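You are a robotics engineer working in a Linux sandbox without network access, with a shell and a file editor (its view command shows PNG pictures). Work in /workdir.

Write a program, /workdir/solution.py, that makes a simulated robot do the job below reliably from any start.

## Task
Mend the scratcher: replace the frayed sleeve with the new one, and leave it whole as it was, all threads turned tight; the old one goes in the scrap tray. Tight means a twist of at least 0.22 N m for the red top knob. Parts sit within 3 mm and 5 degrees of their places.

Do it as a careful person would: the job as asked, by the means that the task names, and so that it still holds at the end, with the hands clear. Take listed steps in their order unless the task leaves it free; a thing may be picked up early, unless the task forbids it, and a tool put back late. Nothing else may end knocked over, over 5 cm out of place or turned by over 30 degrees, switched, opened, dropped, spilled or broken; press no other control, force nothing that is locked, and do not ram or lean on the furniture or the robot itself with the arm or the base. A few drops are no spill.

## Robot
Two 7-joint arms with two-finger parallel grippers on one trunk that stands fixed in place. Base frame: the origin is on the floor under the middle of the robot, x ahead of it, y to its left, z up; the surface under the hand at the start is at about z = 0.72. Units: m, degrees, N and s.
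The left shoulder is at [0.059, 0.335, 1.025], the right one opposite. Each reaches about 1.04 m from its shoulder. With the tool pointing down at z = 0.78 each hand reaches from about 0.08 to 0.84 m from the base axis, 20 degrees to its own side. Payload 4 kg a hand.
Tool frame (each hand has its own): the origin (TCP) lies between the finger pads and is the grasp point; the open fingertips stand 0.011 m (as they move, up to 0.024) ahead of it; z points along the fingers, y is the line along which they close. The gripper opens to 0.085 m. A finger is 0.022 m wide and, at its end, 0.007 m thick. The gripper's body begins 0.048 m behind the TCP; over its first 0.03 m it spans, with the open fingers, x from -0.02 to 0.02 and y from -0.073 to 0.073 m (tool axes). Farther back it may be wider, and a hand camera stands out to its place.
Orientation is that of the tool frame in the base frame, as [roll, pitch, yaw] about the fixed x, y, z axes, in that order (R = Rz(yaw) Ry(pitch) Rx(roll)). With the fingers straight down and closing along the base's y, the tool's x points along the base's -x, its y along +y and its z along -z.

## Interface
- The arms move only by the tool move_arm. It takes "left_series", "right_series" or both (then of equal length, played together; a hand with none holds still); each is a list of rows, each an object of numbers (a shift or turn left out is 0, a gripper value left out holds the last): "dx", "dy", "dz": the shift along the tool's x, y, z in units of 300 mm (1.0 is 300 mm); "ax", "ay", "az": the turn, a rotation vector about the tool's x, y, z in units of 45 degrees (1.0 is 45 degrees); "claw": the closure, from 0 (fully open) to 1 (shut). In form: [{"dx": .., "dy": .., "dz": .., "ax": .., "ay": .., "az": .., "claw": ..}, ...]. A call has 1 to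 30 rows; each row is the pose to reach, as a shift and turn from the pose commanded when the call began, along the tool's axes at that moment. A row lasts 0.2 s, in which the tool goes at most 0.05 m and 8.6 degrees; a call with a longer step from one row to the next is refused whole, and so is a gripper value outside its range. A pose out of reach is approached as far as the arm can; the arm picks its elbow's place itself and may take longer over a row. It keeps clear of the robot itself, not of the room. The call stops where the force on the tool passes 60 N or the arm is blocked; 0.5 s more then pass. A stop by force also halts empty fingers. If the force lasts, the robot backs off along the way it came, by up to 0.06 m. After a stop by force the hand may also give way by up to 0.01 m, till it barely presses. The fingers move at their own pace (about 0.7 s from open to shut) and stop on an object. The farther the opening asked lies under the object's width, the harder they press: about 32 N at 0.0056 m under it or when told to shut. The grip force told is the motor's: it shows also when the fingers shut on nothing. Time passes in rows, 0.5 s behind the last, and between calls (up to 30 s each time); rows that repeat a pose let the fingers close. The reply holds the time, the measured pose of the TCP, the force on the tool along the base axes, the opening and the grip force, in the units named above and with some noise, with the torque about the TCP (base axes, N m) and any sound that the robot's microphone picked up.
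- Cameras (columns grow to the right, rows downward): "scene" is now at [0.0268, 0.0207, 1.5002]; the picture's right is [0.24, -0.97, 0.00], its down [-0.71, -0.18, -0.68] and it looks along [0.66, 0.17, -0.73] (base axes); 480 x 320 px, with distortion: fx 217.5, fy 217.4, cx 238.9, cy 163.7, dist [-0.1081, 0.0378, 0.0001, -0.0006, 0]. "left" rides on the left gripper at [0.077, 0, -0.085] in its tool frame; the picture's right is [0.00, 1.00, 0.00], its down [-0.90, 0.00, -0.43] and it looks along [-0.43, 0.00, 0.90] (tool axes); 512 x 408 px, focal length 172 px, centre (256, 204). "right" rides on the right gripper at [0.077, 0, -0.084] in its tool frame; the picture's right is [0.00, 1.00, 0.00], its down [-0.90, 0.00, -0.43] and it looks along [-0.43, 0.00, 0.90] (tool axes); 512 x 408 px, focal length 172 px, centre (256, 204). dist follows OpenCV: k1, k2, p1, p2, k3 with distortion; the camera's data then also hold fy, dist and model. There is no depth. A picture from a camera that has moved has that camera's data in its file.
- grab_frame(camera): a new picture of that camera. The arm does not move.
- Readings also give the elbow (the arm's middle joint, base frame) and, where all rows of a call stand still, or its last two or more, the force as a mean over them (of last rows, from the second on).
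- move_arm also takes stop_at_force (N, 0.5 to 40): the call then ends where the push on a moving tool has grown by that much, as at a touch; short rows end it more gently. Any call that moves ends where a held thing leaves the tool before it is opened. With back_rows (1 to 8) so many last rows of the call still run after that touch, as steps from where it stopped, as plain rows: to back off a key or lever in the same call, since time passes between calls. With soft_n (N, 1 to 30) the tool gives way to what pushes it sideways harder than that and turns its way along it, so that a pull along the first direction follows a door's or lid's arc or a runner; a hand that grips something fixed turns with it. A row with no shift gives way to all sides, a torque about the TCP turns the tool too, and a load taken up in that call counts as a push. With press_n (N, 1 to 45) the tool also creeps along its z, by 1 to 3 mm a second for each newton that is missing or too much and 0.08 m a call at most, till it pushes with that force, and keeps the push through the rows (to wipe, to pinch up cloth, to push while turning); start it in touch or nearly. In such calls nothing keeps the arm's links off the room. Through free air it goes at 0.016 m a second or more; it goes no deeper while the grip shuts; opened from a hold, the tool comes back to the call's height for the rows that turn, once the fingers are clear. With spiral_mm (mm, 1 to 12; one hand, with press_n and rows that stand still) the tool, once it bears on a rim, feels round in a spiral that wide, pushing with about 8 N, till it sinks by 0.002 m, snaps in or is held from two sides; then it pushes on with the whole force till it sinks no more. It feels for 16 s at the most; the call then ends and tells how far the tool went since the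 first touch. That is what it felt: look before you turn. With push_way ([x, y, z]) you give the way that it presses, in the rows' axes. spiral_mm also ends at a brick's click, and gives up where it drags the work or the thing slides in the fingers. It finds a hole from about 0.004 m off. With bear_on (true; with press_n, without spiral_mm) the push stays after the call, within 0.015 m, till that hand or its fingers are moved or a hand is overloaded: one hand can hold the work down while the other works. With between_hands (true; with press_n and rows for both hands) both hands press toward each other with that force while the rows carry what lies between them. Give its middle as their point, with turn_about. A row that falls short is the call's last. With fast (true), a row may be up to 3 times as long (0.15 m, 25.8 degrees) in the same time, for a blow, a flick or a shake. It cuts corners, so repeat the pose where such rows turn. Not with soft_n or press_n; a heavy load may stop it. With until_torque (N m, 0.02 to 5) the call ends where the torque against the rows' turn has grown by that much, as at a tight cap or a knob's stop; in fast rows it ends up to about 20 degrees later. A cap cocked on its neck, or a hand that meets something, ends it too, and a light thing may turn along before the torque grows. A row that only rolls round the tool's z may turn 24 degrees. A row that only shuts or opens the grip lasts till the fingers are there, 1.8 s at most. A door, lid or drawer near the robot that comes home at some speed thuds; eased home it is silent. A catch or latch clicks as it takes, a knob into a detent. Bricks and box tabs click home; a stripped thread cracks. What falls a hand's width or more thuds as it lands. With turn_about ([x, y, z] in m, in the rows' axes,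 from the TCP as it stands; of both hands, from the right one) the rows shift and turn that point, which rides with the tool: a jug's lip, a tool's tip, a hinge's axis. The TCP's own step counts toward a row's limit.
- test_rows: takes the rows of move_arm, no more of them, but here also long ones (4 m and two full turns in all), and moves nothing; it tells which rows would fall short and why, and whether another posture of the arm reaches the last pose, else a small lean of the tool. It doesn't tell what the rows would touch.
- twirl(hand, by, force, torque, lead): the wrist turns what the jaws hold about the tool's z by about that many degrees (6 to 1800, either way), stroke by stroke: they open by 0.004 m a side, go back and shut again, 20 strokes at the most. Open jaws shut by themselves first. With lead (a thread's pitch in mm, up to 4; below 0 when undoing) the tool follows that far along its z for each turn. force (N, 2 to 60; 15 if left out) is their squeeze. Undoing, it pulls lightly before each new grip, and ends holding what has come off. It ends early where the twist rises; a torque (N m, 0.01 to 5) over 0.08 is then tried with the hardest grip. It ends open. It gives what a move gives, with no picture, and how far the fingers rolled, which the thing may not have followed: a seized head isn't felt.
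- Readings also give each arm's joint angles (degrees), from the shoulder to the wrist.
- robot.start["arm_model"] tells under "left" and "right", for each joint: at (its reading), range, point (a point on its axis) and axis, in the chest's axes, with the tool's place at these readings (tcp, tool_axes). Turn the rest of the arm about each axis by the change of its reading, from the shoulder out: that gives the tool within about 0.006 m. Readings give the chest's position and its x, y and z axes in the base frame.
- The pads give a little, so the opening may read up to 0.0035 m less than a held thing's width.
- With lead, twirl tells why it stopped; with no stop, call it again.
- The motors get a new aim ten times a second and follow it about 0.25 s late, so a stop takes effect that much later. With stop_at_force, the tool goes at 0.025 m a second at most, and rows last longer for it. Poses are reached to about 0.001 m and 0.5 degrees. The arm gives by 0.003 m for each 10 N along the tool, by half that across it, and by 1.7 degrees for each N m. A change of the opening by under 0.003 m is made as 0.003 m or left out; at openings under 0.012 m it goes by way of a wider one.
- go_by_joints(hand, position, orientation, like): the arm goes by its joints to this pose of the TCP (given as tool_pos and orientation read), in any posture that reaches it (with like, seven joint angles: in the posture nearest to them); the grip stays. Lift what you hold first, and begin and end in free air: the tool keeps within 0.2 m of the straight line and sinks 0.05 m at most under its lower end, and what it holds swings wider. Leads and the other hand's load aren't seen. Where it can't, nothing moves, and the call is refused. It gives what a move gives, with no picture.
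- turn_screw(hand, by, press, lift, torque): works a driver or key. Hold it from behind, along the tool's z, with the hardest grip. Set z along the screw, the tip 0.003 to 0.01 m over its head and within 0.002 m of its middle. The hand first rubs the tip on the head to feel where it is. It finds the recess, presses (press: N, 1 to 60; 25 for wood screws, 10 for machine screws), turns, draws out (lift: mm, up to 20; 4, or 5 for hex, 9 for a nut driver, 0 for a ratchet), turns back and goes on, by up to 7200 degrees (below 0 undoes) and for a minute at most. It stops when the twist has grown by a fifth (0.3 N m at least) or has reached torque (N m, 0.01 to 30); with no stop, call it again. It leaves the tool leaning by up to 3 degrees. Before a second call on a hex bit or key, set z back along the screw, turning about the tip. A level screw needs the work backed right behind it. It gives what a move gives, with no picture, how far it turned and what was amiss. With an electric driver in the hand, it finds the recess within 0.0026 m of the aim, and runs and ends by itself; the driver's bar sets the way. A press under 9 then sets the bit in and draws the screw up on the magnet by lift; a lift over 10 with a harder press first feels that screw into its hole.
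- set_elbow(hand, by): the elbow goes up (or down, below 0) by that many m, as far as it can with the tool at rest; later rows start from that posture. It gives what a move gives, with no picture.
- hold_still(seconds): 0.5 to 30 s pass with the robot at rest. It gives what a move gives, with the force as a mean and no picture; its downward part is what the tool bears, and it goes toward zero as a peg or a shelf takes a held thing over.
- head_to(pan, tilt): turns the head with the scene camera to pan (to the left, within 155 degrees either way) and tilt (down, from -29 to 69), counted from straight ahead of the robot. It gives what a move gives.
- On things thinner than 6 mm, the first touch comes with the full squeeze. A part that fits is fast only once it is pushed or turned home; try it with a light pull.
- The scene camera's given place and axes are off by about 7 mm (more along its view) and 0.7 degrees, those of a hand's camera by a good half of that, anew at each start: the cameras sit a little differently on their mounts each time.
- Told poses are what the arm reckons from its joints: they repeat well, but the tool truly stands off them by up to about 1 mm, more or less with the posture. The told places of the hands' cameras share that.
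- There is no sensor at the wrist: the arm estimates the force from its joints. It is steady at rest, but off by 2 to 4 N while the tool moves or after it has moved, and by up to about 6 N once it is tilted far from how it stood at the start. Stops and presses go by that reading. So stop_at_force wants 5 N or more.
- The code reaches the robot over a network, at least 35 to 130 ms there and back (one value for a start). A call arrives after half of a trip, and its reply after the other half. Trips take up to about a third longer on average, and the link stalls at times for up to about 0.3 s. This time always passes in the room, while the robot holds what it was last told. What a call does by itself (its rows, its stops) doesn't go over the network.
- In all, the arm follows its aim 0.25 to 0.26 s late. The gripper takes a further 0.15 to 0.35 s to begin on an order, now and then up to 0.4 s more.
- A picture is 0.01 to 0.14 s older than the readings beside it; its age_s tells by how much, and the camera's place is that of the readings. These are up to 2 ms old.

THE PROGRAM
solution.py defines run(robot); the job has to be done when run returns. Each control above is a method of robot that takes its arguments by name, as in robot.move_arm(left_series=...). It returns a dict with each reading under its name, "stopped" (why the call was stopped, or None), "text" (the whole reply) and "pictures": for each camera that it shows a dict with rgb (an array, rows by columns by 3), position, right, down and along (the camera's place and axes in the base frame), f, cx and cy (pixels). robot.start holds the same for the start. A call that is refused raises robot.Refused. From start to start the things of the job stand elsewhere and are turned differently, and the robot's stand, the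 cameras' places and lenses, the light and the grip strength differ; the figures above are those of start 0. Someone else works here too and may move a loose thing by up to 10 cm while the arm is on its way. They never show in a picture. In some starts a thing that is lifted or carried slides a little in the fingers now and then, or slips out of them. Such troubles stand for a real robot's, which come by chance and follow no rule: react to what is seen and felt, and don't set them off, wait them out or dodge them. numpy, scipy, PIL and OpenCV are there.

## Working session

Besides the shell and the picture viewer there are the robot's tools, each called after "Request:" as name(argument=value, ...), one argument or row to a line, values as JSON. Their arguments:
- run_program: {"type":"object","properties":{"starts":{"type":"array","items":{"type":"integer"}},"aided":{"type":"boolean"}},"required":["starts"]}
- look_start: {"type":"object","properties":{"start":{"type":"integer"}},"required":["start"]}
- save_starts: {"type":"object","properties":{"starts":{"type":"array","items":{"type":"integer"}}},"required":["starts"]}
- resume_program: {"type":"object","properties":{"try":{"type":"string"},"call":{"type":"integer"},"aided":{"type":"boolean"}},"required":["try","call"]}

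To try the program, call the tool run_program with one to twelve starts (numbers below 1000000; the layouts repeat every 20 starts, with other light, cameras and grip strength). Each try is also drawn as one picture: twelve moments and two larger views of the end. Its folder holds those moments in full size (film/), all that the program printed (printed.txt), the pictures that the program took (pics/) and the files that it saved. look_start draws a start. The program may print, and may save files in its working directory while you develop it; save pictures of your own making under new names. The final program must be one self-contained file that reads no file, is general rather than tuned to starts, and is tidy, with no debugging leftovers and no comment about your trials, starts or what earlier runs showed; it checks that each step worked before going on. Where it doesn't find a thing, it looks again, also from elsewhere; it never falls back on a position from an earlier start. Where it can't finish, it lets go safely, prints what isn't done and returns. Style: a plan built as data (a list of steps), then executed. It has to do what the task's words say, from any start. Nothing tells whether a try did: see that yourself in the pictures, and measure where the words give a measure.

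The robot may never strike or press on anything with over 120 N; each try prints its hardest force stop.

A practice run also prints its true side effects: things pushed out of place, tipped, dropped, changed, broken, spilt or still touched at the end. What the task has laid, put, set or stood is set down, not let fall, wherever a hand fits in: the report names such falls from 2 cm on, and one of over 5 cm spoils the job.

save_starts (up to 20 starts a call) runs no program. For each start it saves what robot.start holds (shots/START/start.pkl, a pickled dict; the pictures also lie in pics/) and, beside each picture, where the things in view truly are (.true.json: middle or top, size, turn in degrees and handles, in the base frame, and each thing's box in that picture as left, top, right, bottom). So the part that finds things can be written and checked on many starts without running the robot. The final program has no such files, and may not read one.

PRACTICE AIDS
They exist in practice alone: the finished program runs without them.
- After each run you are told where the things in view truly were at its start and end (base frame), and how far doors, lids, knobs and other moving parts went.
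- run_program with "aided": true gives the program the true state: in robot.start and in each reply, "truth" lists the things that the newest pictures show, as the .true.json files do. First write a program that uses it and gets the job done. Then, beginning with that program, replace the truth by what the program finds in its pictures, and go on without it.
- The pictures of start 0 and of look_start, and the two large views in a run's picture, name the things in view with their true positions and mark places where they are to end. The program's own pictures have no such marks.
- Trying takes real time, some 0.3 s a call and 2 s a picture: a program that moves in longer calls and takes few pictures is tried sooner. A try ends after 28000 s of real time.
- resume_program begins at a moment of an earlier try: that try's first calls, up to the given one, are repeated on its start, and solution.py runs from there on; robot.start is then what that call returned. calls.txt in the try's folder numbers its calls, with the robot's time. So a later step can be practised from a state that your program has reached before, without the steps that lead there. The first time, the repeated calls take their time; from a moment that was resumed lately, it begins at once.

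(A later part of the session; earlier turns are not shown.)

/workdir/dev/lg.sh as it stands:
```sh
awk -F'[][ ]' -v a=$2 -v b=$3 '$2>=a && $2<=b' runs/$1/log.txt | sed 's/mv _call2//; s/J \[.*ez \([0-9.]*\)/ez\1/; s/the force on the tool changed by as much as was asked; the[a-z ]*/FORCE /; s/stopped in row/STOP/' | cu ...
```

```bash
cd /workdir && grep -n "plate\|stud\|calib" runs/028_start101/log.txt | head -40; sh dev/lg.sh 028_start101 150 170
```

```text
2:[4 12s]  see plate head [ 0.6068 -0.1528  0.742 ] 
3:[4 12s] ## calibrate the left camera
4:[5 16s]  mv calibrate l 12 [0.5816, -0.0076, 1.0357] F [-1.6, -1.1, 1.1] Tz 0.31 w 0.0852 0.0 J [0, 34, -14, 94, -68, 52, 115] ez 1.38  
6:[7 17s]  mv calibrate l 3 [0.5799, -0.0948, 0.9823] F [-0.8, 0.9, 1.9] Tz 0.06 w 0.0852 0.1 J [6, 44, -18, 93, -79, 45, 127] ez 1.33  
8:[9 23s]  mv calibrate l 21 [0.5671, -0.126, 1.0095] F [0.3, -0.3, 0.6] Tz 0.01 w 0.0852 0.0 J [57, 34, 34, 82, -48, 44, -22] ez 1.37  
10:[11 29s]  mv calibrate l 27 [0.5629, -0.1243, 1.0091] F [-0.8, 0.4, 1.0] Tz -0.06 w 0.0852 0.0 J [38, 31, 2, 82, -22, 36, 110] ez 1.39  
12:[13 33s]  mv calibrate l 16 [0.5664, -0.115, 1.0009] F [-0.8, 0.3, 0.6] Tz 0.0 w 0.0852 0.0 J [37, 29, 4, 95, -54, 22, 67] ez 1.39  
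14:[14 33s]  see calib 5 (0.6 -1.2 -3.7) [-0.   -0.19 -0.  ] -0.115 [ 0.58682667 -0.15499335  0.92688835] (0.5)
16:[16 37s]  see plate head [ 0.617  -0.1534  0.742 ] 
17:[16 37s] ## calibrate the right camera
18:[17 40s]  mv calibrate r 8 [0.5335, -0.2922, 1.0374] F [-2.1, -0.3, -1.6] Tz 0.05 w 0.0852 0.1 J [-27, 27, 4, 104, -64, 77, 131] ez 1.4  
20:[19 41s]  mv calibrate r 3 [0.5596, -0.2183, 0.984] F [-3.2, 0.1, -1.8] Tz -0.13 w 0.0852 0.1 J [-22, 35, -2, 109, -75, 69, 141] ez 1.37  
22:[21 45s]  mv calibrate r 14 [0.5553, -0.1853, 1.0098] F [-1.7, -0.1, -0.3] Tz 0.03 w 0.0852 0.1 J [3, 14, -1, 109, -39, 35, 143] ez 1.43  
24:[23 51s]  mv calibrate r 27 [0.5557, -0.1851, 1.0094] F [-2.2, 0.3, -0.5] Tz -0.09 w 0.0852 0.0 J [33, 16, 38, 110, -53, 43, 5] ez 1.43  
26:[25 55s]  mv calibrate r 16 [0.5489, -0.1878, 1.0025] F [-2.6, 0.4, -1.3] Tz -0.1 w 0.0852 0.2 J [15, 14, 20, 120, -74, 38, 106] ez 1.43  
28:[27 59s]  mv calibrate r 14 [0.5826, -0.1541, 0.9753] F [-1.0, 0.4, 0.8] Tz 0.09 w 0.0852 0.0 J [31, 37, 24, 70, -15, 76, 96] ez 1.36  
30:[29 64s]  mv calibrate r 20 [0.5847, -0.1548, 0.9748] F [-1.4, -0.5, 0.6] Tz 0.07 w 0.0852 0.0 J [47, 45, 60, 70, -38, 85, -42] ez 1.32  
31:[30 65s]  mv calibrate r 2 [0.5851, -0.1546, 0.9749] F [-0.9, 1.4, 0.1] Tz -0.03 w 0.0852 0.1 J [47, 46, 63, 70, -40, 86, -57] ez 1.31  
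33:[31 65s]  see calib 7 (1.6 -3.6 5.4) [0.24 0.1  0.09] -0.05 [ 0.58620395 -0.15305779  0.92725902] (0.4)
35:[34 72s]  see plate head [ 0.6171 -0.1535  0.742 ] 
138:[124 287s]  see plate hand [ 0.5876 -0.1565  0.742 ] 
146:[130 299s]  see plate hand [ 0.5844 -0.1522  0.742 ] 
162:[146 333s]  see plate hand [ 0.586  -0.1535  0.742 ] 
164:[148 334s]  see stud [ 0.5865 -0.1537  0.912 ] 0.87
177:[161 359s]  see plate head [ 0.6069 -0.153   0.742 ] 
190:[172 379s]  see plate head [ 0.6131 -0.1531  0.742 ] 
192:[174 382s]  see plate hand [ 0.5845 -0.1534  0.742 ] 
194:[176 383s]  see plate hand [ 0.586  -0.1533  0.742 ] 
196:[178 384s]  see stud [ 0.5861 -0.1537  0.912 ] 0.83
209:[191 407s]  see plate head [ 0.6071 -0.153   0.742 ] 
222:[202 428s]  see plate head [ 0.6068 -0.153   0.742 ] 
224:[204 431s]  see plate hand [ 0.5856 -0.1535  0.742 ] 
226:[206 432s]  see plate hand [ 0.5858 -0.153   0.742 ] 
228:[208 433s]  see stud [ 0.5863 -0.1538  0.912 ] 0.87
241:[221 456s]  see plate head [ 0.6069 -0.153   0.742 ] 
254:[232 476s]  see plate head [ 0.608  -0.1529  0.742 ] 
256:[234 479s]  see plate hand [ 0.5845 -0.1533  0.742 ] 
258:[236 480s]  see plate hand [ 0.586  -0.1536  0.742 ] 
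260:[238 482s]  see stud [ 0.5862 -0.1536  0.912 ] 0.86
273:[251 504s]  see plate head [ 0.6069 -0.1528  0.742 ] 
[150 337s]  see find_standing new sleeve [ 0.7699 -0.3333  0.7588] 0.70 lean 0/None h 0
[151 343s]  mv reach_round r 13 [0.7002, -0.3907, 0.858] F [-2.8, -1.2, -3.2] Tz 0.23 w 0.0852 0.1 ez1.27  
[152 343s]  see find_standing new sleeve [ 0.77   -0.3337  0.7589] 0.75 lean 0/None h 0
[153 347s]  mv reach_round r 8 [0.7175, -0.3765, 0.7889] F [-3.0, -0.5, -2.2] Tz 0.09 w 0.0852 0.0 ez1.21  
[154 347s]  see find_standing new sleeve [ 0.7701 -0.3341  0.7591] 0.77 lean 0/None h 0
[155 350s]  mv reach_round r 7 [0.7701, -0.3336, 0.7741] F [-2.5, -0.7, -1.8] Tz 0.19 w 0.0852 0.1 ez1.19  
[156 350s]  see find_standing new sleeve [ 0.7701 -0.334   0.759 ] 0.65 lean 0/None h 0
[157 353s]  mv grip r 1 [0.7699, -0.334, 0.7742] F [-2.5, -0.9, -1.5] Tz 0.19 w 0.054 33.4 ez1.19  
[158 357s]  mv carry r 20 [0.5865, -0.1542, 0.9905] F [-2.9, -1.4, -1.9] Tz -0.06 w 0.054 33.1 ez1.37  
[159 357s]  see load new sleeve True change (-0.5 0.1 -0.0) err [ 0.5861 -0.1539  0.9753] lean 0.2 true None
[160 359s]  mv bring_over_post r 1 [0.5877, -0.1543, 0.9863] F [-3.5, -1.4, -1.5] Tz -0.14 w 0.054 32.8 ez1.37  
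[161 359s]  see plate head [ 0.6069 -0.153   0.742 ] 
[161 359s] ##   the scratcher has been moved
[161 359s]  spot new sleeve right [ 0.44 -0.07  0.76] 0.0s
[162 360s]  mv lift_off_post r 1 [0.5877, -0.1543, 0.9909] F [-3.1, -1.0, -2.0] Tz -0.24 w 0.054 32.8 ez1.37  
[163 360s]  see load new sleeve True change (-0.1 0.0 0.0) err [ 0.5872 -0.1539  0.9757] lean 0.2 true None
[164 364s]  mv carry r 15 [0.4409, -0.0706, 0.8212] F [-3.1, -0.6, -0.1] Tz -0.18 w 0.054 32.7 ez1.25  
[165 364s]  see load new sleeve True change (-0.1 0.2 0.1) err [ 0.4403 -0.0703  0.806 ] lean 0.2 true None
[166 365s]  mv carry r 1 [0.4409, -0.0704, 0.821] F [-3.3, -0.8, -0.5] Tz -0.24 w 0.054 33.2 ez1.25  
[167 368s]  mv lower r 15 [0.4412, -0.07, 0.7742] F [-2.9, -0.9, -0.1] Tz -0.2 w 0.054 32.6 ez1.21 STOP 12 (right hand): FORCE 
[168 370s]  mv grip r 1 [0.4412, -0.07, 0.7742] F [-3.1, -1.1, 0.0] Tz -0.17 w 0.0852 0.1 ez1.21  
[169 371s]  mv let_go r 4 [0.4504, -0.1379, 0.7892] F [-3.9, -0.8, 0.4] Tz -0.3 w 0.0852 0.1 ez1.22  
[170 371s]  see find_standing new sleeve [ 0.441  -0.0697  0.7592] 0.81 lean 0/None h 0
```

```bash
cd /workdir && cat dev/src/a_head.py; sed -n 1,200p dev/src/b_vision.py
```

```text
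"""Mend the scratcher: swap its frayed sleeve for the new one and screw the knob tight again.

The head camera maps the table; the hand cameras, calibrated on the red knob, measure each
part just before it is taken and again in the fingers. PLAN, at the end, lists the steps.
Lengths are in metres and angles in degrees, in the robot's base frame.
"""
from dataclasses import dataclass, field

import cv2
import numpy as np
from scipy.optimize import least_squares
from scipy.spatial.transform import Rotation

UP = np.array([0.0, 0.0, 1.0])

# Sizes and heights of the things of the job.
TABLE = 0.72
PLATE_HALF, PLATE_TOP = 0.11, TABLE + 0.022
POST_TOP, STUD_TOP = TABLE + 0.192, TABLE + 0.204
POST_RADIUS, STUD_RADIUS, BORE, BEVEL = 0.008, 0.004, 0.0085, 0.0023
FLAT_RADIUS = 0.0187
TRAY_HALF, TRAY_FLOOR, TRAY_RIM = (0.075, 0.065), TABLE + 0.004, TABLE + 0.035
CLUTTER_TOP = TABLE + 0.27
PITCH, THREAD_TURNS = 0.00125, 6.4
TIGHT = 0.22  # N m


@dataclass(eq=False)
class Part:
    """A loose part of the scratcher. The knob's centre is that of its ball."""
    name: str
    colour: str
    radius: float
    below: float  # from the centre to the underside
    above: float  # from the centre to the top
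    seat: float  # height of the centre on the post
    place: str = 'post'  # 'post', 'table', 'hand', 'tray' or 'unknown'
    centre: np.ndarray = None
    axis: np.ndarray = field(default_factory=UP.copy)

    @property
    def is_ball(self):
        return self.colour == 'red'

    @property
    def is_thin(self):
        return self.above < 0.01

    @property
    def stands(self):
        return self.axis[2] > 0.98

    @property
    def opening(self):
        """How wide the fingers must be to get round the part where there is little room."""
        return 2 * self.radius + 0.016

    def depth(self, axis):
        """How far the part reaches below its centre when its axis points this way."""
        lean = np.radians(lean_of(axis))
        if self.is_ball:
            return self.radius if lean > 0.7 else self.below * np.cos(lean) + FLAT_RADIUS * np.sin(lean)
        return self.below * abs(np.cos(lean)) + self.radius * np.sin(lean)


@dataclass
class Sighting:
    centre: np.ndarray
    axis: np.ndarray
    score: float


def best_of(sightings):
    return max(filter(None, sightings), key=lambda sighting: sighting.score, default=None)


def make_parts():
    return {
        'knob': Part('red knob', 'red', 0.024, 0.015, 0.024, POST_TOP + 0.015),
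        'blue': Part('blue sleeve', 'blue', 0.028, 0.039, 0.039, PLATE_TOP + 0.131),
        'collar': Part('wooden collar', 'wood', 0.0297, 0.007, 0.007, PLATE_TOP + 0.085),
        'frayed': Part('frayed sleeve', 'brown', 0.028, 0.039, 0.039, PLATE_TOP + 0.039),
        'new': Part('new sleeve', 'beige', 0.028, 0.039, 0.039, PLATE_TOP + 0.039, 'unknown'),
    }


class Trouble(Exception):
    """A step did not work out; it may be tried again."""


class Lost(Trouble):
    """A part is gone from the table; there is no use in trying again."""


# ---------------------------------------------------------------- geometry

def norm(vectors):
    return np.linalg.norm(vectors, axis=-1)


def unit(vectors):
    return vectors / np.maximum(norm(vectors), 1e-12)[..., None]


def at_height(point, z):
    return np.array([point[0], point[1], z])


def level(heading):
    """The horizontal unit vector with this heading (or one for each of several)."""
    angle = np.radians(heading)
    return np.stack([np.cos(angle), np.sin(angle), np.zeros_like(angle)], axis=-1)


def heading_of(vector):
    return np.degrees(np.arctan2(vector[1], vector[0]))


def wrap(angle):
    return (angle + 180) % 360 - 180


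def lean_of(axis):
    return np.degrees(np.arccos(np.clip(axis[2], -1, 1)))


def turn_between(start, end):
    """The shortest rotation that takes one unit vector to another."""
    about = np.cross(start, end) + [1e-9, 0, 0]
    return Rotation.from_rotvec(unit(about) * np.arctan2(norm(about), start @ end))


def attitude(heading, tilt, roll=0.0):
    """The tool pointing down, tilted towards the heading; with no roll its camera is on top."""
    angles = np.stack(np.broadcast_arrays(heading, 180 - tilt, 180 + roll), axis=-1)
    return Rotation.from_euler('ZYZ', angles, degrees=True)


def facing(rotation):
    """The heading of an attitude."""
    return heading_of(rotation.apply([0, 1.0, 0])) + 90


# ---------------------------------------------------------------- pictures

# Round the right half of the gripper in a hand camera's picture: columns from the middle, and rows.
GRIPPER = np.array([(0, 315), (55, 315), (55, 225), (85, 225), (120, 262), (185, 280), (256, 355), (256, 410)])


class View:
    """A picture and its camera's pose.

    `mount` corrects the camera: a shift, a turn, and how much its blur shrinks outlines.
    """

    def __init__(self, picture, mount=np.zeros(7)):
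        told = np.array([picture['right'], picture['down'], picture['along']], float)
        self.picture, self.shrink = picture, mount[6]
        self.axes = Rotation.from_rotvec(mount[3:6]).as_matrix() @ told
        self.eye = np.array(picture['position'], float) + mount[:3] @ told
        self.focal = np.array([picture['f'], picture.get('fy', picture['f'])], float)
        self.middle = np.array([picture['cx'], picture['cy']], float) - 0.5
        self.k1, self.k2 = picture.get('dist', (0.0, 0.0))[:2]

        rgb = picture['rgb'].astype(np.float32)
        red, green, blue = np.moveaxis(np.log(cv2.GaussianBlur(rgb, (0, 0), 0.7) + 12), -1, 0)
        self.tone = np.dstack([red - green, red - blue, green])  # redness, warmth, brightness
        self.wood = self._table_tone()
        mixed = rgb @ np.float32([[0.25, 1, 0], [0.25, -1, 1], [0.25, 0, -1]])
        self.mixed = cv2.GaussianBlur(mixed, (0, 0), 0.6) * np.float32(170 / np.exp(self.wood[2]))
        self.clear = self._unhidden()

    def _table_tone(self):
        """The tone of the wood: of all that lies about the table's middle it is the warmest."""
        tones = Grid(np.array([0.55, 0.0, TABLE]), 0.4, 0.01).read(self, self.tone).reshape(-1, 3)
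        tones = tones[(tones[:, 2] > 2) & (tones[:, 0] < 0.65)]
        if len(tones) < 50:
            tones = self.tone.reshape(-1, 3)
        return np.median(tones[tones[:, 1] > np.percentile(tones[:, 1], 92) - 0.3], axis=0)

    def _unhidden(self):
        """Zero on the colourless gripper, which reaches into a hand camera's picture."""
        gripper = np.zeros(self.tone.shape[:2], np.uint8)
        if not self.k1:
            cv2.fillPoly(gripper, [np.vstack([GRIPPER, GRIPPER[::-1] * [-1, 1]]) + [256, 0]], 1)
        gripper &= (self.colour('grey') > 0.5)
        return 1 - cv2.dilate(cv2.medianBlur(gripper, 5), np.ones((5, 5))).astype(np.float32)

    def _bend(self, flat):
        square = np.minimum(np.sum(flat ** 2, axis=-1, keepdims=True), 3.0)
        return 1 + self.k1 * square + self.k2 * square ** 2

    def pixels(self, points):
        seen = (points - self.eye) @ self.axes.T
        flat = seen[..., :2] / np.maximum(seen[..., 2:], 1e-3)
        return flat * self._bend(flat) * self.focal + self.middle

    def rays(self, pixels):
        flat = bent = (np.asarray(pixels, float) - self.middle) / self.focal
        for _ in range(8):
            flat = bent / self._bend(flat)
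        return unit(np.concatenate([flat, np.ones_like(flat[..., :1])], axis=-1)) @ self.axes

    @staticmethod
    def sample(image, pixels, how=cv2.INTER_LINEAR):
        grid = np.clip(pixels, -1e4, 1e4).astype(np.float32)
        return cv2.remap(image, grid if grid.ndim == 3 else grid[None], None, how).reshape(
            grid.shape[:-1] + image.shape[2:])

    def colour(self, name):
        """How well each pixel matches a colour, from 0 to 1, judged against the table's wood."""
        redness, warmth, light = np.moveaxis(self.tone - self.wood, -1, 0)
        margins = {
            'red': [redness - 0.42],
            'blue': [-warmth - self.wood[1] / 2 - 0.55, -redness - 0.3],
            'green': [-redness - 0.6, warmth - redness + 0.3],
            'grey': [-warmth - 0.29, self.tone[..., 1] + 0.35],
            'wood': [0.35 - abs(redness), 0.5 - abs(warmth)],
            'brown': [0.3 - abs(redness), 0.55 - abs(warmth), -light - 0.3],
            'beige': [0.02 - redness, redness + 0.4, 0.45 - abs(warmth), light + 0.45],
        }[name]
        return np.clip(np.min(margins, axis=0) / 0.2 + 0.5, 0, 1).astype(np.float32)

    def rope(self, colour):
        """How much each pixel looks like rope of this colour, which is far rougher than wood."""
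        light = self.tone[..., 2]
        rough = cv2.medianBlur(cv2.GaussianBlur(abs(light - cv2.GaussianBlur(light, (0, 0), 1.2)), (0, 0), 1), 5)
        rough /= np.percentile(rough[self.colour('wood') > 0.9], 50)
        telling = {'blue': 1.0, 'brown': 0.35, 'beige': 0.0}[colour]  # how much the colour says by itself
        return np.clip((rough - 1.5) / 2, telling, 1) * cv2.GaussianBlur(self.colour(colour), (0, 0), 1)

    def trace(self, points, tangents):
        """An outline's pixels, and the directions along it and across it in the picture."""
        pixels = self.pixels(points)
        along = unit(self.pixels(points + 1e-4 * tangents) - pixels)
        return pixels, along, along[:, ::-1] * [1, -1]

    def strength(self, points, tangents, shifts):
        """For each shift of an outline: how well it lies on edges, from 0 to 1."""
        normal, pixels = self.trace(points, tangents)[2], self.pixels(points + shifts[:, None])
        slope = norm(self.sample(self.mixed, pixels + 0.7 * normal) - self.sample(self.mixed, pixels - 0.7 * normal))
        return np.mean(slope / (slope + 15), axis=1)

    def edges(self, points, tangents, reach):
        """For points of an outline: the nearby edge's pixel, its normal, and two flags."""
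        pixels, along, normal = self.trace(points, tangents)
        steps = np.arange(-round(2 * reach) - 2, round(2 * reach) + 3) / 2
        probes = pixels[:, None] + steps[:, None] * normal[:, None]
        profile = sum(self.sample(self.mixed, probes + side * along[:, None], cv2.INTER_CUBIC)
                      for side in (-1, 0, 1)) / 3
        slope = norm(profile[:, 2:] - profile[:, :-2])
        before, here, after = slope[:, :-2], slope[:, 1:-1], slope[:, 2:]
        peaks = here * (here > before) * (here >= after) * np.exp(-(steps[2:-2] / reach) ** 2)
        pick = np.arange(len(points)), peaks.argmax(axis=1)
        curve = np.minimum(before[pick] - 2 * here[pick] + after[pick], -1e-6)
        shift = steps[2:-2][pick[1]] + 0.25 * (before[pick] - after[pick]) / curve
        found = pixels + np.clip(shift, -reach, reach)[:, None] * normal
        visible = self.sample(self.clear, pixels) > 0.99
        return found, normal, visible, visible & (peaks[pick] > 4) & (self.sample(self.clear, found) > 0.99)


def anywhere(_points):
    return True


class Grid:
    """A square of cells on a horizontal plane, for looking at a picture as from above."""

    def __init__(self, middle, half, cell):
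        ticks = np.arange(-round(half / cell), round(half / cell) + 1) * cell
        self.cell = cell
        self.offsets = np.stack(np.meshgrid(ticks, ticks, [0.0], indexing='ij'), axis=-1)[:, :, 0]
        self.points = self.offsets + middle

    def read(self, view, image):
        return view.sample(image, view.pixels(self.points))

    def best(self, score, within, allowed=anywhere):
        """The highest score no farther than `within` from the middle, and its place."""
        score = np.where((norm(self.offsets) <= within) & allowed(self.points), score, -1.0)
        index = np.unravel_index(score.argmax(), score.shape)
        return score[index], self.points[index]


def correlate(image, kernel):
    return cv2.filter2D(image.astype(np.float32), -1, kernel.astype(np.float32),
                        borderType=cv2.BORDER_CONSTANT)


# ---------------------------------------------------------------- outlines and their fit

CIRCLE = np.arange(0.0, 360.0, 6.0)


def arc(radius, z, angles):
    return level(angles) * radius + z * UP, level(angles + 90)


def segment(start, end, count):
    return np.linspace(start, end, count), np.tile(unit(end - start), (count, 1))


def joined(pieces):
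    return [np.concatenate(column) for column in zip(*pieces)]


def plate_outline(eye):
    """The base plate's silhouette as seen from `eye`, in the plate's own axes."""
    pieces = []
    for side in (0, 90, 180, 270):
        facing = eye @ level(side) > PLATE_HALF
        middle = level(side) * (PLATE_HALF - 0.0005) + UP * (TABLE - PLATE_TOP + 0.001 if facing else -0.0005)
        half = level(side + 90) * (PLATE_HALF - 0.012)
        pieces.append(segment(middle - half, middle + half, 40))
    return joined(pieces)


def cylinder_outline(radius, bottom, top, eye):
    """The rims and sides that an upright cylinder shows to `eye`."""
    pieces = []
    spread = np.degrees(np.arccos(min(1.0, radius / max(norm(eye[:2]), 1e-6))))
    for z, facing in ((top, eye[2] > top), (bottom, eye[2] < bottom)):
        if facing:
            pieces.append(arc(radius, z, CIRCLE))
        elif spread > 10:
            pieces.append(arc(radius, z, heading_of(eye) + np.arange(4 - spread, spread, 6.0)))
    for side in (-spread, spread) if spread > 10 else ():
        foot = level(heading_of(eye) + side) * radius
        pieces.append(segment(foot + UP * bottom, foot + UP * top, int((top - bottom) * 150) + 3))
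    return pieces


def post_outline(eye):
    """The stud, and the rim of the post's end on which it stands."""
    rim = arc(POST_RADIUS, -BEVEL, heading_of(eye) + np.arange(-140, 141, 4.0))
    return joined(cylinder_outline(STUD_RADIUS, 0.0, STUD_TOP - POST_TOP - 0.001, eye) + [rim])


def part_outline(part, eye):
    """The edges that a part shows to `eye`, in the part's own axes."""
    if part.is_ball:
        sine = part.radius / norm(eye)
        facing = turn_between(UP, unit(eye))
```

```bash
cd /workdir && cat dev/src/d_scene.py
```

```text
# ---------------------------------------------------------------- the scene

def box_gap(points, centre, heading, half):
    """Horizontal distance from points to a rectangle."""
    offsets = (points - centre) @ np.array([level(heading), level(heading + 90)]).T
    return norm(np.maximum(abs(offsets) - half, 0))


def apart(points, point):
    """Horizontal distance."""
    return norm((points - point)[..., :2])


def grasp(part, centre, heading, tilt):
    """The tool's pose on a part that stands upright at `centre`."""
    rotation = attitude(heading, tilt)
    if part.is_ball:
        return centre - rotation.apply(UP * (0.012 if tilt else 0.008)), rotation
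    if part.is_thin:  # the fingertips' lower corners come down almost to its underside
        sine, cosine = np.sin(np.radians(tilt)), np.cos(np.radians(tilt))
        return centre + UP * (0.019 * cosine + 0.011 * abs(sine) - 0.0045) - level(heading) * 0.008 * sine, rotation
    return centre + UP * 0.015, rotation


def way_in(position, rotation):
    """The poses from which a grasp is looked at: from high up, from just over the part, and from close by."""
    ahead = rotation.apply(UP) * [1, 1, 0]
    near = position - ahead * 0.075 + UP * (0.042 - 0.03 * norm(ahead))
    top = max(HIGH - 0.02 - near[2], 0)
    return [(near + (UP - 0.35 * ahead) * rise, rotation) for rise in (top, min(top, 0.07), 0)]


def settling(part, axis_in_tool):
    """The tilt at which to set a part down so that it stands, or at least lies nearer to that.

    Returns the number of regrasps that will still be needed, with a fraction for the strain.
    The knob stays put not only on its flat, but also leaning by 60, 120 or 150 degrees.
    """
    tilts = np.arange(-25, 64 if part.is_ball else 71, 1.0)
    axes = attitude(0, tilts).apply(axis_in_tool)
    leans = np.degrees(np.arccos(np.clip(axes[:, 2], -1, 1)))
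    if part.is_ball:
        rests = [(0, 0, 22), (1, 60, 7), (2, 120, 7), (2.5, 150, 7), (3, 180, 10)]
    else:
        rests = [(0, 0, 20), (1, 90, 5)]
    costs = np.min([np.where(abs(leans - lean) < slack, steps, 9) + abs(leans - lean) / 100
                    for steps, lean, slack in rests], axis=0)
    return costs.min(), tilts[costs.argmin()]


class Scene:
    """Where the things are, and where there is room."""

    def __init__(self, arms):
        self.arms = arms
        self.parts = make_parts()
        self.post = self.plate_heading = self.tray = self.tray_heading = None
        self.map = self.free = self.inland = self.clutter = None

    def move_post(self, post, heading=None):
        self.post = at_height(post, PLATE_TOP)
        self.plate_heading = self.plate_heading if heading is None else heading
        for part in self.parts.values():
            if part.place == 'post':
                part.centre = at_height(post, part.seat if part.centre is None else part.centre[2])

    def seat(self, part):
        return at_height(self.post, part.seat)

    def loose(self, but):
        return [part for part in self.parts.values() if part is not but and part.place in ('table', 'tray')]

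    def plate_gap(self, points):
        return box_gap(points, self.post, self.plate_heading, PLATE_HALF)

    def tray_gap(self, points):
        return box_gap(points, self.tray, self.tray_heading, TRAY_HALF)

    def ground(self, point):
        """The height of what lies under a point."""
        return PLATE_TOP if self.plate_gap(point) == 0 else TRAY_FLOOR if self.tray_gap(point) == 0 else TABLE

    def draw_map(self, view):
        """Map the distance to anything but bare table, to the table's edge and to tall clutter."""
        grid = self.map = Grid(np.array([0.55, 0.0, TABLE]), 0.85, 0.01)

        def distances(mask):
            return cv2.distanceTransform(mask.astype(np.uint8), cv2.DIST_L2, 5) * grid.cell

        def opened(mask):
            return cv2.morphologyEx(cv2.medianBlur(mask.astype(np.uint8), 3), cv2.MORPH_OPEN, np.ones((3, 3)))

        redness, warmth, light = np.moveaxis(grid.read(view, view.tone) - view.wood, -1, 0)
        labels = cv2.connectedComponents(opened((abs(redness) < 0.2) & (abs(warmth) < 0.24) & (light > -0.7)),
                                         connectivity=4)[1]
        table = labels == np.bincount(labels[(apart(grid.points, self.post) < 0.25) & (labels > 0)]).argmax()
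        hull = cv2.convexHull(cv2.findNonZero(table.astype(np.uint8)))
        self.free = distances(table)
        self.inland = distances(cv2.fillConvexPoly(np.zeros(table.shape, np.uint8), hull, 1))
        pale = (warmth < -0.35) & (light > -0.1) & (redness > -0.5)
        self.clutter = distances(1 - opened(pale & (self.inland > 0.02) & (self.plate_gap(grid.points) > 0.03)))

    def block(self, point):
        """Note that something is in the way at a place."""
        self.free = np.minimum(self.free, np.maximum(apart(self.map.points, point) - 0.04, 0))

    def on_map(self, values, points):
        cells = np.round((points - self.map.points[0, 0])[..., :2] / self.map.cell).astype(int)
        return values[tuple(np.moveaxis(np.clip(cells, 0, len(values) - 1), -1, 0))]

    def room(self, poses, part, spheres=HAND, berth=0.0):
        """The least gap between the hand in these poses and all things but `part`.

        The post and what is on it count as wider by `berth`, or not at all if that is None.
        """
        points = np.concatenate([position + rotation.apply(spheres[:, :3]) for position, rotation in poses])
        things = [(self.plate_gap(points), PLATE_TOP),
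                  (self.on_map(self.clutter, points) + 0.2 * (points[:, 2] - TABLE), CLUTTER_TOP)]
        if part.centre is None or part.place == 'hand' or self.tray_gap(part.centre) > 0:
            things.append((self.tray_gap(points), TRAY_RIM))
        for other in self.loose(part):
            top = other.centre[2] + max(other.above if other.stands else 0, other.depth(other.axis))
            if other.stands or other.is_ball or other.is_thin:
                things.append((apart(points, other.centre) - other.radius - 0.003, top))
            else:
                half = other.above + 0.003, other.radius + 0.003
                things.append((box_gap(points, other.centre, heading_of(other.axis), half), top))
        if berth is not None:
            stack = [other.centre[2] + other.above for other in self.parts.values() if other.place == 'post']
            things += [(apart(points, self.post) - POST_RADIUS - berth, STUD_TOP),
                       (apart(points, self.post) - 0.031, max(stack, default=PLATE_TOP))]
        gaps = [np.hypot(np.maximum(gap, 0), np.maximum(points[:, 2] - top, 0)) for gap, top in things]
        return np.min(np.array(gaps) - np.tile(spheres[:, 3], len(poses)))

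    def tilt_for(self, arm, part):
        """The knob is held from straight above if the arm gets there, else from aslant."""
        if not part.is_ball:
            return SIDE_TILT
        return 0.0 if arm.reaches(at_height(self.post, HIGH - 0.015), attitude(0, 0)) else SLANT

    def approach(self, arm, part, centre, tilt=None):
        """The heading from which the hand best gets at a place, and the room that it has there."""
        tilt = self.tilt_for(arm, part) if tilt is None else tilt
        berth = None if apart(centre, self.post) < 0.02 else 0.0
        choices = []
        for change in (0, 15, -15, 30, -30, 45, -45, 60, -60, 75, -75, -90, -105):
            swing = arm.easy_swing(centre) + change
            pose = grasp(part, centre, arm.heading(centre, swing), tilt)
            poses = [pose, *way_in(*pose), (at_height(pose[0], HIGH - 0.02), pose[1])]
            if arm.swings(swing, max(tilt, 10)) and all(arm.reaches(*each) for each in poses):
                room = self.room(poses, part, berth=berth)
                choices.append((min(room, 0.015) - abs(change) * 5e-5, arm.heading(centre, swing), room))
                if room > 0.015:
                    break
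        return max(choices)[1:] if choices else (None, -1.0)

    def heading_for(self, arm, part, centre, tilt=None):
        heading, _ = self.approach(arm, part, centre, tilt)
        if heading is None:
            raise Trouble(f'the {arm.side} arm cannot get the {part.name} at {np.round(centre, 2)}')
        return heading

    def best_arm(self, part, places, arms):
        """Of these arms the one that gets at all the places best, or None."""
        merits = []
        for arm in arms:
            room = min(self.approach(arm, part, place)[1] for place in places)
            if room > (0.002 if part.place == 'table' else -0.5):
                far = max(arm.distance(place) for place in places)
                merits.append((20 * min(room, 0.01) - far + 0.03 * (not arm.resting), arm))
        return max(merits, key=lambda merit: merit[0])[1] if merits else None

    def holds(self, part, heading, tilt):
        """Where a hand so turned can take a part, best first: the TCP, and the axis of the end held."""
        if part.is_thin:
            flat = at_height(part.centre, self.ground(part.centre) + part.below)
            downhill = unit(at_height(part.axis, 0))
            return [(grasp(part, flat + downhill * shift, heading, tilt)[0], part.axis) for shift in (0, 0.005, 0.01)]
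        if part.is_ball or part.stands:
            return [(grasp(part, part.centre, heading, tilt)[0], part.axis)]
        return [(part.centre + axis * along - attitude(heading, tilt).apply(UP * short), axis)
                for along, short in ((0.012, 0.006), (0.012, 0.014), (0.028, 0.014))
                for axis in (part.axis, -part.axis) if tilt < 40 or axis @ level(heading) < 0]

    def ways_to_right(self, arm, part):
        """Grasps on a fallen or awkwardly placed part, as (cost, offset from its centre, rotation, axis)."""
        fingers = narrowed(part.opening)
        for heading in heading_of(part.axis) + np.arange(0, 360, 15 if part.is_ball or part.stands else 180):
            for tilt in (-25, -15, -5, 5, 20, 35, 50, 62):
                rotation = attitude(heading, tilt)
                for rank, (position, axis) in enumerate(self.holds(part, heading, tilt)):
                    poses = [(position + UP * rise, rotation) for rise in (0, 0.025, 0.05, 0.1, 0.16, 0.21)]
                    swing = arm.swing(*poses[0])
                    if not arm.swings(swing, tilt) or not all(arm.reaches(*pose) for pose in poses):
                        continue
                    room = min(self.room(poses[:2], part, fingers), self.room(poses[2:], part))
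                    if room > -0.015:
                        cramped = 150 * max(0.004 - room, 0) - 25 * min(room, 0.015)
                        strain = abs(swing - 30) / 1500 + 0.3 * arm.distance(part.centre) + 0.05 * rank
                        regrasps = settling(part, rotation.inv().apply(axis))[0]
                        yield regrasps + cramped + strain, position - part.centre, rotation, axis

    def corridors(self, part):
        """Where the hands will have to be, low down, for the steps with the other parts."""
        bottom = self.parts['new']
        wanted = [(arm, bottom, self.seat(bottom)) for arm in self.arms]
        wanted.append((self.arms[0], bottom, self.tray + UP * bottom.below))
        wanted += [(min(self.arms, key=lambda arm: arm.distance(other.centre)), other, other.centre)
                   for other in self.loose(part) if other.place == 'table']
        points = [self.post[None]]
        for arm, other, centre in wanted:
            heading, _ = self.approach(arm, other, centre)
            if heading is not None:
                pose = grasp(other, centre, heading, self.tilt_for(arm, other))
                points += [position + rotation.apply(HAND[:, :3]) for position, rotation in (pose, way_in(*pose)[-1])]
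        points = np.concatenate(points)
        return points[points[:, 2] - 0.06 < TABLE + part.below + part.above]

    def free_spot(self, arm, near, taker=None):
        """A clear place for the held part, well in from the table's edges and out of the hands' way."""
        part, taker, tilt = arm.load, taker or arm, settling(arm.load, arm.load_axis)[1]
        spots = self.map.points[::2, ::2].reshape(-1, 3)
        gap = np.min([self.on_map(self.free, spots), self.plate_gap(spots), self.tray_gap(spots)]
                     + [apart(spots, other.centre) - 0.05 for other in self.loose(part)], axis=0)
        spots, gap = spots[gap > 0.06], gap[gap > 0.06]
        cost = apart(spots, near) - 1.5 * np.minimum(gap, 0.09) - np.minimum(self.on_map(self.inland, spots), 0.27)
        for each in (arm, taker):
            far = apart(spots, each.shoulder)
            cost += 0.4 * np.maximum(far - 0.55, 0) + np.maximum(0.33 - far, 0)
        cost += 0.15 * (apart(spots[:, None], self.corridors(part)).min(axis=1) < 0.085)
        best = 0.0, None
        for centre in spots[np.argsort(cost)[:200]] + UP * part.below:
            room = min(self.approach(arm, part, centre, tilt)[1], self.approach(taker, part, centre)[1])
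            if room > best[0]:
                best = room, centre
            if room > 0.014:
                break
        if best[1] is None:
            raise Trouble(f'there is no free place for the {part.name}')
        return best[1]

    def carrying_heights(self, arm, poses, berth):
        """For each pose the lowest height of the TCP at which hand and load clear the things."""
        part = arm.load
        spheres = np.vstack([HAND, [*arm.load_centre, np.hypot(part.radius, part.below)]])
        heights = []
        for position, rotation in poses:
            hang = part.depth(rotation.apply(arm.load_axis)) - rotation.apply(arm.load_centre)[2]
            top = STUD_TOP + 0.012 + hang
            clear = (z for z in np.arange(TRAY_RIM + 0.012 + hang, top, 0.03)
                     if self.room([(at_height(position, z), rotation)], part, spheres, berth) > 0.012)
            heights.append(next(clear, top))
        return heights
```

```bash
cd /workdir && sed -n 200,452p dev/src/b_vision.py
```

```text
        facing = turn_between(UP, unit(eye))
        points, tangents = map(facing.apply, arc(part.radius * np.sqrt(1 - sine ** 2), part.radius * sine, CIRCLE))
        kept = points[:, 2] > -part.below
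        return points[kept], tangents[kept]
    end = part.above - BEVEL
    pieces = cylinder_outline(part.radius, -end, end, eye)
    if abs(eye[2]) > part.above:
        pieces.append(arc(BORE, end * np.sign(eye[2]), CIRCLE[::2]))
    if part.is_thin and eye[2] > norm(eye[:2]):  # its sharp bevel shows, and its bore's lower end
        pieces += [arc(part.radius - 0.0017, part.above, heading_of(eye) + np.arange(-72, 73, 6.0)),
                   arc(BORE, -end, heading_of(-eye) + np.arange(-60, 61, 10.0))]
    return joined(pieces)


def fit_outline(view, outline, centre, turn, spread, reaches, frame=Rotation.identity()):
    """Move an outline onto the picture's edges.

    `spread` tells how unsure the three shifts and three turns are, in the axes of `frame`. Returns
    the centre, the rotation and the share of the visible outline that lies on an edge.
    """
    spread = np.array(spread, float) * np.repeat([1, np.pi / 180], 3)

    def pose(x):
        shift, twist = frame.apply((x * spread).reshape(2, 3))
        return centre + shift, Rotation.from_rotvec(twist) * turn

    def misses(x):
        middle, rotation = pose(x)
        return np.sum((view.pixels(middle + rotation.apply(points[good])) - found[good]) * normal[good], axis=1)

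    x = np.zeros(6)
    blur = 0.6 + 0.0004 * view.focal[0] / norm(centre - view.eye)  # pixels by which a right edge may be off
    for reach in blur * np.array(reaches):
        middle, rotation = pose(x)
        points, tangents = outline(rotation.inv().apply(view.eye - middle))
        found, normal, visible, good = view.edges(middle + rotation.apply(points), rotation.apply(tangents), reach)
        if good.sum() < 15:
            return centre, turn, 0.0
        for _ in range(3):
            weight = 1 / np.sqrt(1 + (misses(x) / (0.2 * reach)) ** 2)
            x = least_squares(lambda y: np.concatenate([weight * misses(y), y]), x, method='lm').x
    return (*pose(x), np.sum(abs(misses(x)) < blur) / max(visible.sum(), 0.4 * len(points)))


def fit_part(view, part, centre, axis, spread, reaches=(4, 3, 2, 2), frame=Rotation.identity()):
    centre, turn, share = fit_outline(view, lambda eye: part_outline(part, eye), centre,
                                      turn_between(UP, axis), spread, reaches, frame)
    return centre, turn.apply(UP), share


# ---------------------------------------------------------------- finding things

def find_slab(view, colour, half, middle, within):
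    """The rectangle of this colour that stands out most from the table: score, centre and heading."""
    margin = 1.42 * max(half) + 0.025
    grid = Grid(middle, within + margin, 0.005)
    clear = grid.read(view, view.clear)
    contrast = grid.read(view, view.colour(colour)) * clear + 0.5 * (1 - clear)
    cells = Grid(np.zeros(3), margin, grid.cell).offsets
    matches = []
    for heading in np.arange(0, 90, 5.0) if half[0] == half[1] else np.arange(0, 180, 10.0):
        outside = np.maximum(abs(cells @ level(heading)) - half[0], abs(cells @ level(heading + 90)) - half[1])
        inner, outer = (outside < 0) & (outside > -0.02), (outside > 0) & (outside < 0.02)
        score = correlate(contrast, inner / inner.sum() - outer / outer.sum())
        matches.append((*grid.best(score, within), heading))
    return max(matches, key=lambda match: match[0])


def find_plate(view, near, within):
    """The centre of the base plate's top, where the post stands, and the plate's heading."""
    score, centre, heading = find_slab(view, 'grey', (PLATE_HALF, PLATE_HALF),
                                       at_height(near, PLATE_TOP - 0.008), within)
    centre, turn, share = fit_outline(view, plate_outline, at_height(centre, PLATE_TOP),
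                                      Rotation.from_euler('z', heading, degrees=True),
                                      (0.02, 0.02, 0, 0, 0, 8), (8, 5, 3, 2))
    return (centre, heading_of(turn.apply([1.0, 0, 0]))) if score > 0.3 and share > 0.4 else None


def find_tray(view, near, within):
    """The centre of the scrap tray's floor, and the tray's heading."""
    score, centre, heading = find_slab(view, 'green', TRAY_HALF, at_height(near, TRAY_RIM - 0.005), within)
    return (at_height(centre, TRAY_FLOOR), heading) if score > 0.35 else None


def red_outlines(view):
    """The rays along the outline of each red patch."""
    red = (view.colour('red') > 0.5).astype(np.uint8)
    contours = cv2.findContours(red, cv2.RETR_EXTERNAL, cv2.CHAIN_APPROX_NONE)[0]
    return [view.rays(contour[:, 0]) for contour in contours if cv2.contourArea(contour) > 60]


def find_ball(view, knob, near, within, allowed=anywhere):
    """The red ball nearest to a place, ranged by the size of its outline."""
    balls = []
    for rays in red_outlines(view):
        weight = np.ones(len(rays))
        for _ in range(10):  # the rays that graze a ball form a cone; cuts lie inside it
            cone = np.linalg.lstsq(rays * weight[:, None], weight, rcond=None)[0]
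            opening = np.arccos(min(0.999999, 1 / norm(cone)))
            inside = (opening - np.arccos(np.clip(rays @ unit(cone), -1, 1))) / opening
            weight = 1 / (1 + (np.maximum(inside, 0) / 0.03) ** 2)
        centre = view.eye + unit(cone) * knob.radius / np.sin(opening + 0.3 / view.focal[0])
        if norm(centre - near) > within + 0.15 * norm(centre - view.eye):
            continue
        centre, _, share = fit_part(view, knob, centre, unit(view.eye - centre), (0.02, 0.02, 0.02, 0, 0, 0))
        centre = centre + (centre - view.eye) * view.shrink * norm(centre - view.eye)
        if share > 0.45 and allowed(centre):
            balls.append(Sighting(centre, knob.axis, share))
    return min(balls, key=lambda ball: norm(ball.centre - near), default=None)


def knob_pose(views, knob, near):
    """Centre and axis of a toppled knob, from how its flat cuts its outline and where its hole shows."""
    seen = [(view, ball.centre) for view in views for ball in [find_ball(view, knob, near, 0.025)] if ball]
    if len(seen) < 2:
        return None
    across = [np.eye(3) - np.outer(*[unit(centre - view.eye)] * 2) * 0.98 for view, centre in seen]
    centre = np.linalg.solve(sum(across), sum(flat @ each for flat, (_, each) in zip(across, seen)))
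    heights = np.linspace(0.62, -1, 1500)  # from a smaller lean it would fall back on its flat
    axes = level(137.5 * np.arange(1500)) * np.sqrt(1 - heights ** 2)[:, None] + heights[:, None] * UP
    cost, around = np.zeros(len(axes)), level(np.arange(0, 360, 10.0))
    for view, _ in seen:
        sight, distance = unit(centre - view.eye), norm(centre - view.eye)
        sine = knob.radius / distance
        normals = turn_between(UP, sight).apply(around * np.sqrt(1 - sine ** 2) - UP * sine)
        rays = min(red_outlines(view), key=lambda each: norm(unit(each.mean(axis=0)) - sight))
        cut = -np.max(rays @ normals.T, axis=0) * distance
        outward = -axes @ normals.T
        rim = knob.below * outward + FLAT_RADIUS * np.sqrt(np.maximum(1 - outward ** 2, 0))
        expected = np.where(outward > knob.below / knob.radius, knob.radius - rim, 0)
        visible = view.sample(view.clear, view.pixels(centre + normals * knob.radius)) > 0.99
        misses, sway = (cut - expected)[:, visible], (around + UP)[visible]
        misses -= misses @ sway @ np.linalg.pinv(sway)  # less what a slightly wrong centre explains
        cost += np.sum(np.log1p((misses * view.focal[0] / distance / 0.7) ** 2), axis=1) / len(around)
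        red = view.sample(view.tone[..., 0] + view.tone[..., 2], view.pixels(centre - axes * knob.below))
        dark = np.clip((np.median(red) - red - 0.25) / 0.5, 0, 1)
        cost += (0.35 - dark) * np.clip(axes @ sight - 0.3, 0, 0.3)
    return Sighting(centre, axes[cost.argmin()], -cost.min() / len(seen))


def edge_directions(view, grid):
    """Edge directions on the grid as complex numbers of doubled angle, up to 1 in size."""
    image = grid.read(view, view.mixed)
    along_x, along_y = np.gradient(cv2.GaussianBlur(image, (0, 0), 0.6), axis=(0, 1))
    doubled = np.sum((along_x + 1j * along_y) ** 2, axis=-1)
    return doubled / (abs(doubled) + 12) * grid.read(view, view.clear)


def find_standing(view, part, near, within, allowed=anywhere):
    """A sleeve or collar that stands upright at the height of `near`, by the rings of its top."""
    distance = norm(view.eye - near - UP * part.above)
    grid = Grid(near + UP * part.above, within + 0.04, np.clip(distance / 180, 0.001, 0.0022))
    directions = edge_directions(view, grid)
    cells = Grid(np.zeros(3), 0.035, grid.cell).offsets
    radius, radial = norm(cells), np.exp(2j * np.arctan2(cells[..., 1], cells[..., 0]))
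    bands = [np.exp(-((radius - size) / (0.8 * grid.cell)) ** 2) for size in (part.radius, BORE)]
    kernel = radial * sum(band / band.sum() for band in bands) / 2
    rings = correlate(directions.real, kernel.real) + correlate(directions.imag, kernel.imag)
    face = (radius > BORE + 0.003) & (radius < part.radius - 0.003)
    colour = correlate(grid.read(view, view.colour('blue' if part.colour == 'blue' else 'wood')), face / face.sum())
    score, top = grid.best(rings * np.minimum(1, 2 * colour), within, allowed)
    centre, _, share = fit_part(view, part, top - UP * part.above, UP, (0.004, 0.004, 0.0003, 0, 0, 0), (3, 2, 2))
    least = 0.11 if part.place == 'post' and not part.is_thin else 0.2  # the post hides much of a sleeve's top
    return Sighting(centre, UP, score * share) if score * share > least else None


def fit_leaning(view, part, flat):
    """A thin part that was seen as if it lay flat: does it, or does something prop it up?"""
    shifts, matches = Grid(np.zeros(3), 0.006, 0.001).offsets.reshape(-1, 3), []
    ground, ray = flat[2] - part.below, flat + UP * part.above - view.eye
    for axis in [UP, *(unit(UP + slope * downhill) for slope in (0.45, 0.65, 1) for downhill in level(CIRCLE[::3]))]:
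        top = view.eye + ray * (ground + part.depth(axis) + part.above * axis[2] - view.eye[2]) / ray[2]
        centre, turn = top - axis * part.above, turn_between(UP, axis)
        points, tangents = map(turn.apply, part_outline(part, turn.inv().apply(view.eye - centre)))
        match = view.strength(centre + points, tangents, shifts)
        matches.append(Sighting(centre + shifts[match.argmax()], axis, match.max()))
    return best_of(matches)


def find_held(view, part, centre, axis, tool):
    """A sleeve or collar between the pads, where it can only slide and pivot."""
    shifts = tool.apply(Grid(np.zeros(3), 0.016, 0.0008).offsets.reshape(-1, 3)[:, [0, 2, 1]])
    matches = []
    for pivot in np.arange(-24, 25, 2.0):
        turn = Rotation.from_rotvec(tool.apply([0, pivot, 0]), degrees=True) * turn_between(UP, axis)
        points, tangents = map(turn.apply, part_outline(part, turn.inv().apply(view.eye - centre)))
        strength = view.strength(centre + points, tangents, shifts) - 3 * norm(shifts) - 0.002 * abs(pivot)
        matches.append((strength.max(), centre + shifts[strength.argmax()], turn.apply(UP)))
    _, centre, axis = max(matches, key=lambda match: match[0])
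    found = Sighting(*fit_part(view, part, centre, axis, (0.002, 0.001, 0.002, 0.5, 2, 0.5), (1.5, 1.5), tool))
    return found if found.score > 0.5 else None


def find_stud(view, near):
    """The middle of the post's upper end."""
    near, shifts = at_height(near, POST_TOP), Grid(np.zeros(3), 0.009, 0.0005).offsets.reshape(-1, 3)
    points, tangents = post_outline(view.eye - near)
    centre = near + shifts[view.strength(near + points, tangents, shifts).argmax()]
    centre, _, share = fit_outline(view, post_outline, centre, Rotation.identity(), (0.001, 0.001, 0, 0, 0, 0), (1.5,))
    return Sighting(centre, UP, share) if share > 0.5 else None


def fit_lying(view, part, rope, near):
    """The pose of a lying sleeve whose middle is within about 0.02 m of a place."""
    shifts, matches = Grid(np.zeros(3), 0.022, 0.002).offsets.reshape(-1, 3), []
    for axis in level(np.arange(0, 180, 6.0)):
        turn = turn_between(UP, axis)
        points, tangents = map(turn.apply, part_outline(part, turn.inv().apply(view.eye - near)))
        inner, edge, outer = (view.sample(rope, view.pixels(near + scale * points + shifts[:, None])).mean(axis=1)
                              for scale in (0.5, 0.85, 1.3))
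        filled = np.maximum(np.minimum(inner, edge) - outer / 2, 0)
        match = view.strength(near + points, tangents, shifts) * np.sqrt(filled)
        matches.append(Sighting(near + shifts[match.argmax()], axis, match.max()))
    best = best_of(matches)
    centre, axis, share = fit_part(view, part, best.centre, best.axis, (0.002, 0.002, 0.001, 1, 1, 3), (2, 1.5))
    return Sighting(centre, axis, best.score) if best.score > 0.3 and share > 0.35 else None


def find_lying(view, part, near, within, allowed=anywhere):
    """A sleeve that lies on its side with its axis at about the height of `near`."""
    rope, grid = view.rope(part.colour), Grid(near, within + 0.03, 0.004)
    disc = norm(Grid(np.zeros(3), 0.024, grid.cell).offsets) < 0.025
    patches, found = correlate(grid.read(view, rope), disc / disc.sum()), []
    for _ in range(3):
        score, centre = grid.best(patches, within, allowed)
        if score > 0.35:
            found.append(fit_lying(view, part, rope, centre))
            patches[norm(grid.points - centre) < 0.05] = 0
    return best_of(found)


def fit_mount(sightings, height):
    """A hand camera's corrections from (view, centre of the ball as seen) pairs.

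    Also returns the ball's centre, and the worst disagreement that is left among the views.
    """
    def misses(x):
        rows = []
        for view, seen in sightings:
            local = view.axes @ (seen - view.eye)
            miss = Rotation.from_rotvec(x[3:6]).apply(view.axes @ (x[7:] - view.eye) - x[:3])
            miss -= local * (1 + x[6] * norm(local))
            rows.append(miss - 0.6 * (miss @ unit(local)) * unit(local))  # the range counts for less
        return np.array(rows)

    def costs(x):
        return np.concatenate([misses(x).ravel() / 0.0004, x[:3] / 0.004, x[3:6] / 0.007,
                               [x[6] / 0.15, (x[9] - height) / 0.0007]])

    x = least_squares(costs, np.concatenate([np.zeros(7), sightings[0][1]]), method='lm').x
    return x[:7], x[7:], norm(misses(x)).max()
```

```bash
cd /workdir && sed -n 272,336p dev/src/e_job.py
```

```text
        self.carry(arm, centre, attitude(facing(arm.aim[1]) if heading is None else heading, tilt))

    def let_go(self, arm, place):
        part, arm.load = arm.load, None
        part.place, (part.centre, part.axis) = place, arm.load_pose()
        arm.open()
        arm.move(arm.reachable(*way_in(*arm.aim)[-1]), pace=0.02)

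    def set_down(self, arm, centre):
        """Lower the held part till it rests at a place, let go, and see how it stays."""
        part, ground = arm.load, self.scene.ground(centre)
        self.hover(arm, centre)
        self.track_load(arm)
        self.hover(arm, centre)
        resting, excess = ground + part.depth(arm.load_pose()[1]), []
        for _ in range(3):
            touched = arm.lower(arm.load_pose()[0][2] - resting + 0.025)
            excess.append(arm.load_pose()[0][2] - resting)
            if not touched or excess[-1] < 0.005:
                break
        if excess[-1] > 0.02:
            self.scene.block(centre)
            raise Trouble(f'something is in the way under the {part.name}')
        self.let_go(arm, 'table')
        if part.stands and abs(excess[0]) < 0.005:
            part.centre, part.axis = at_height(part.centre, ground + part.below), UP
            self.track(arm, part)
        elif not self.inspect(part, part.centre):
            part.place = 'unknown'

    def right_up(self, part, taker):
        """Take a fallen or awkwardly placed part from above, and set it down better."""
        ways = [(*way, arm) for arm in self.arms.values() for way in self.scene.ways_to_right(arm, part)]
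        if not ways:
            raise Trouble(f'no hand gets at the {part.name}')
        _, offset, rotation, part.axis, arm = min(ways, key=lambda way: way[0])
        self.use(arm).open()
        arm.travel(at_height(part.centre + offset, HIGH - 0.02), rotation)
        arm.creep((part.centre + offset + UP * 0.05, rotation))
        if (part.stands or part.is_ball) and self.track(arm, part) > 0.01:
            return
        arm.grip(part.opening)
        part.place = 'unknown'
        if arm.try_move((part.centre + offset, rotation), pace=0.01, stop_at_force=GUARD):
            arm.missed.append((part.centre + offset, rotation))
            arm.creep((part.centre + offset + UP * 0.05, rotation))
            raise Trouble(f'something keeps the hand from the {part.name}')
        self.close_on(arm, part)
        self.set_down(arm, self.scene.free_spot(arm, part.centre, taker))

    def make_ready(self, part, goal=None, sides=('left', 'right')):
        """See to it that a part stands where an arm can take it, on to `goal`; returns that arm."""
        scene, arms = self.scene, [self.arms[side] for side in sides]
        for _ in range(8):
            if part.place == 'unknown':
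                self.search(part)
            stands = part.stands and (part.place == 'post' or scene.plate_gap(part.centre) > 0)
            arm = stands and scene.best_arm(part, [part.centre] + [goal] * (goal is not None), arms)
            if arm:
                return self.use(arm)
            if part.place == 'post':
                break
            self.right_up(part, min(arms, key=lambda each: each.distance(scene.post if goal is None else goal)))
        raise Trouble(f'the {part.name} cannot be got hold of')
```

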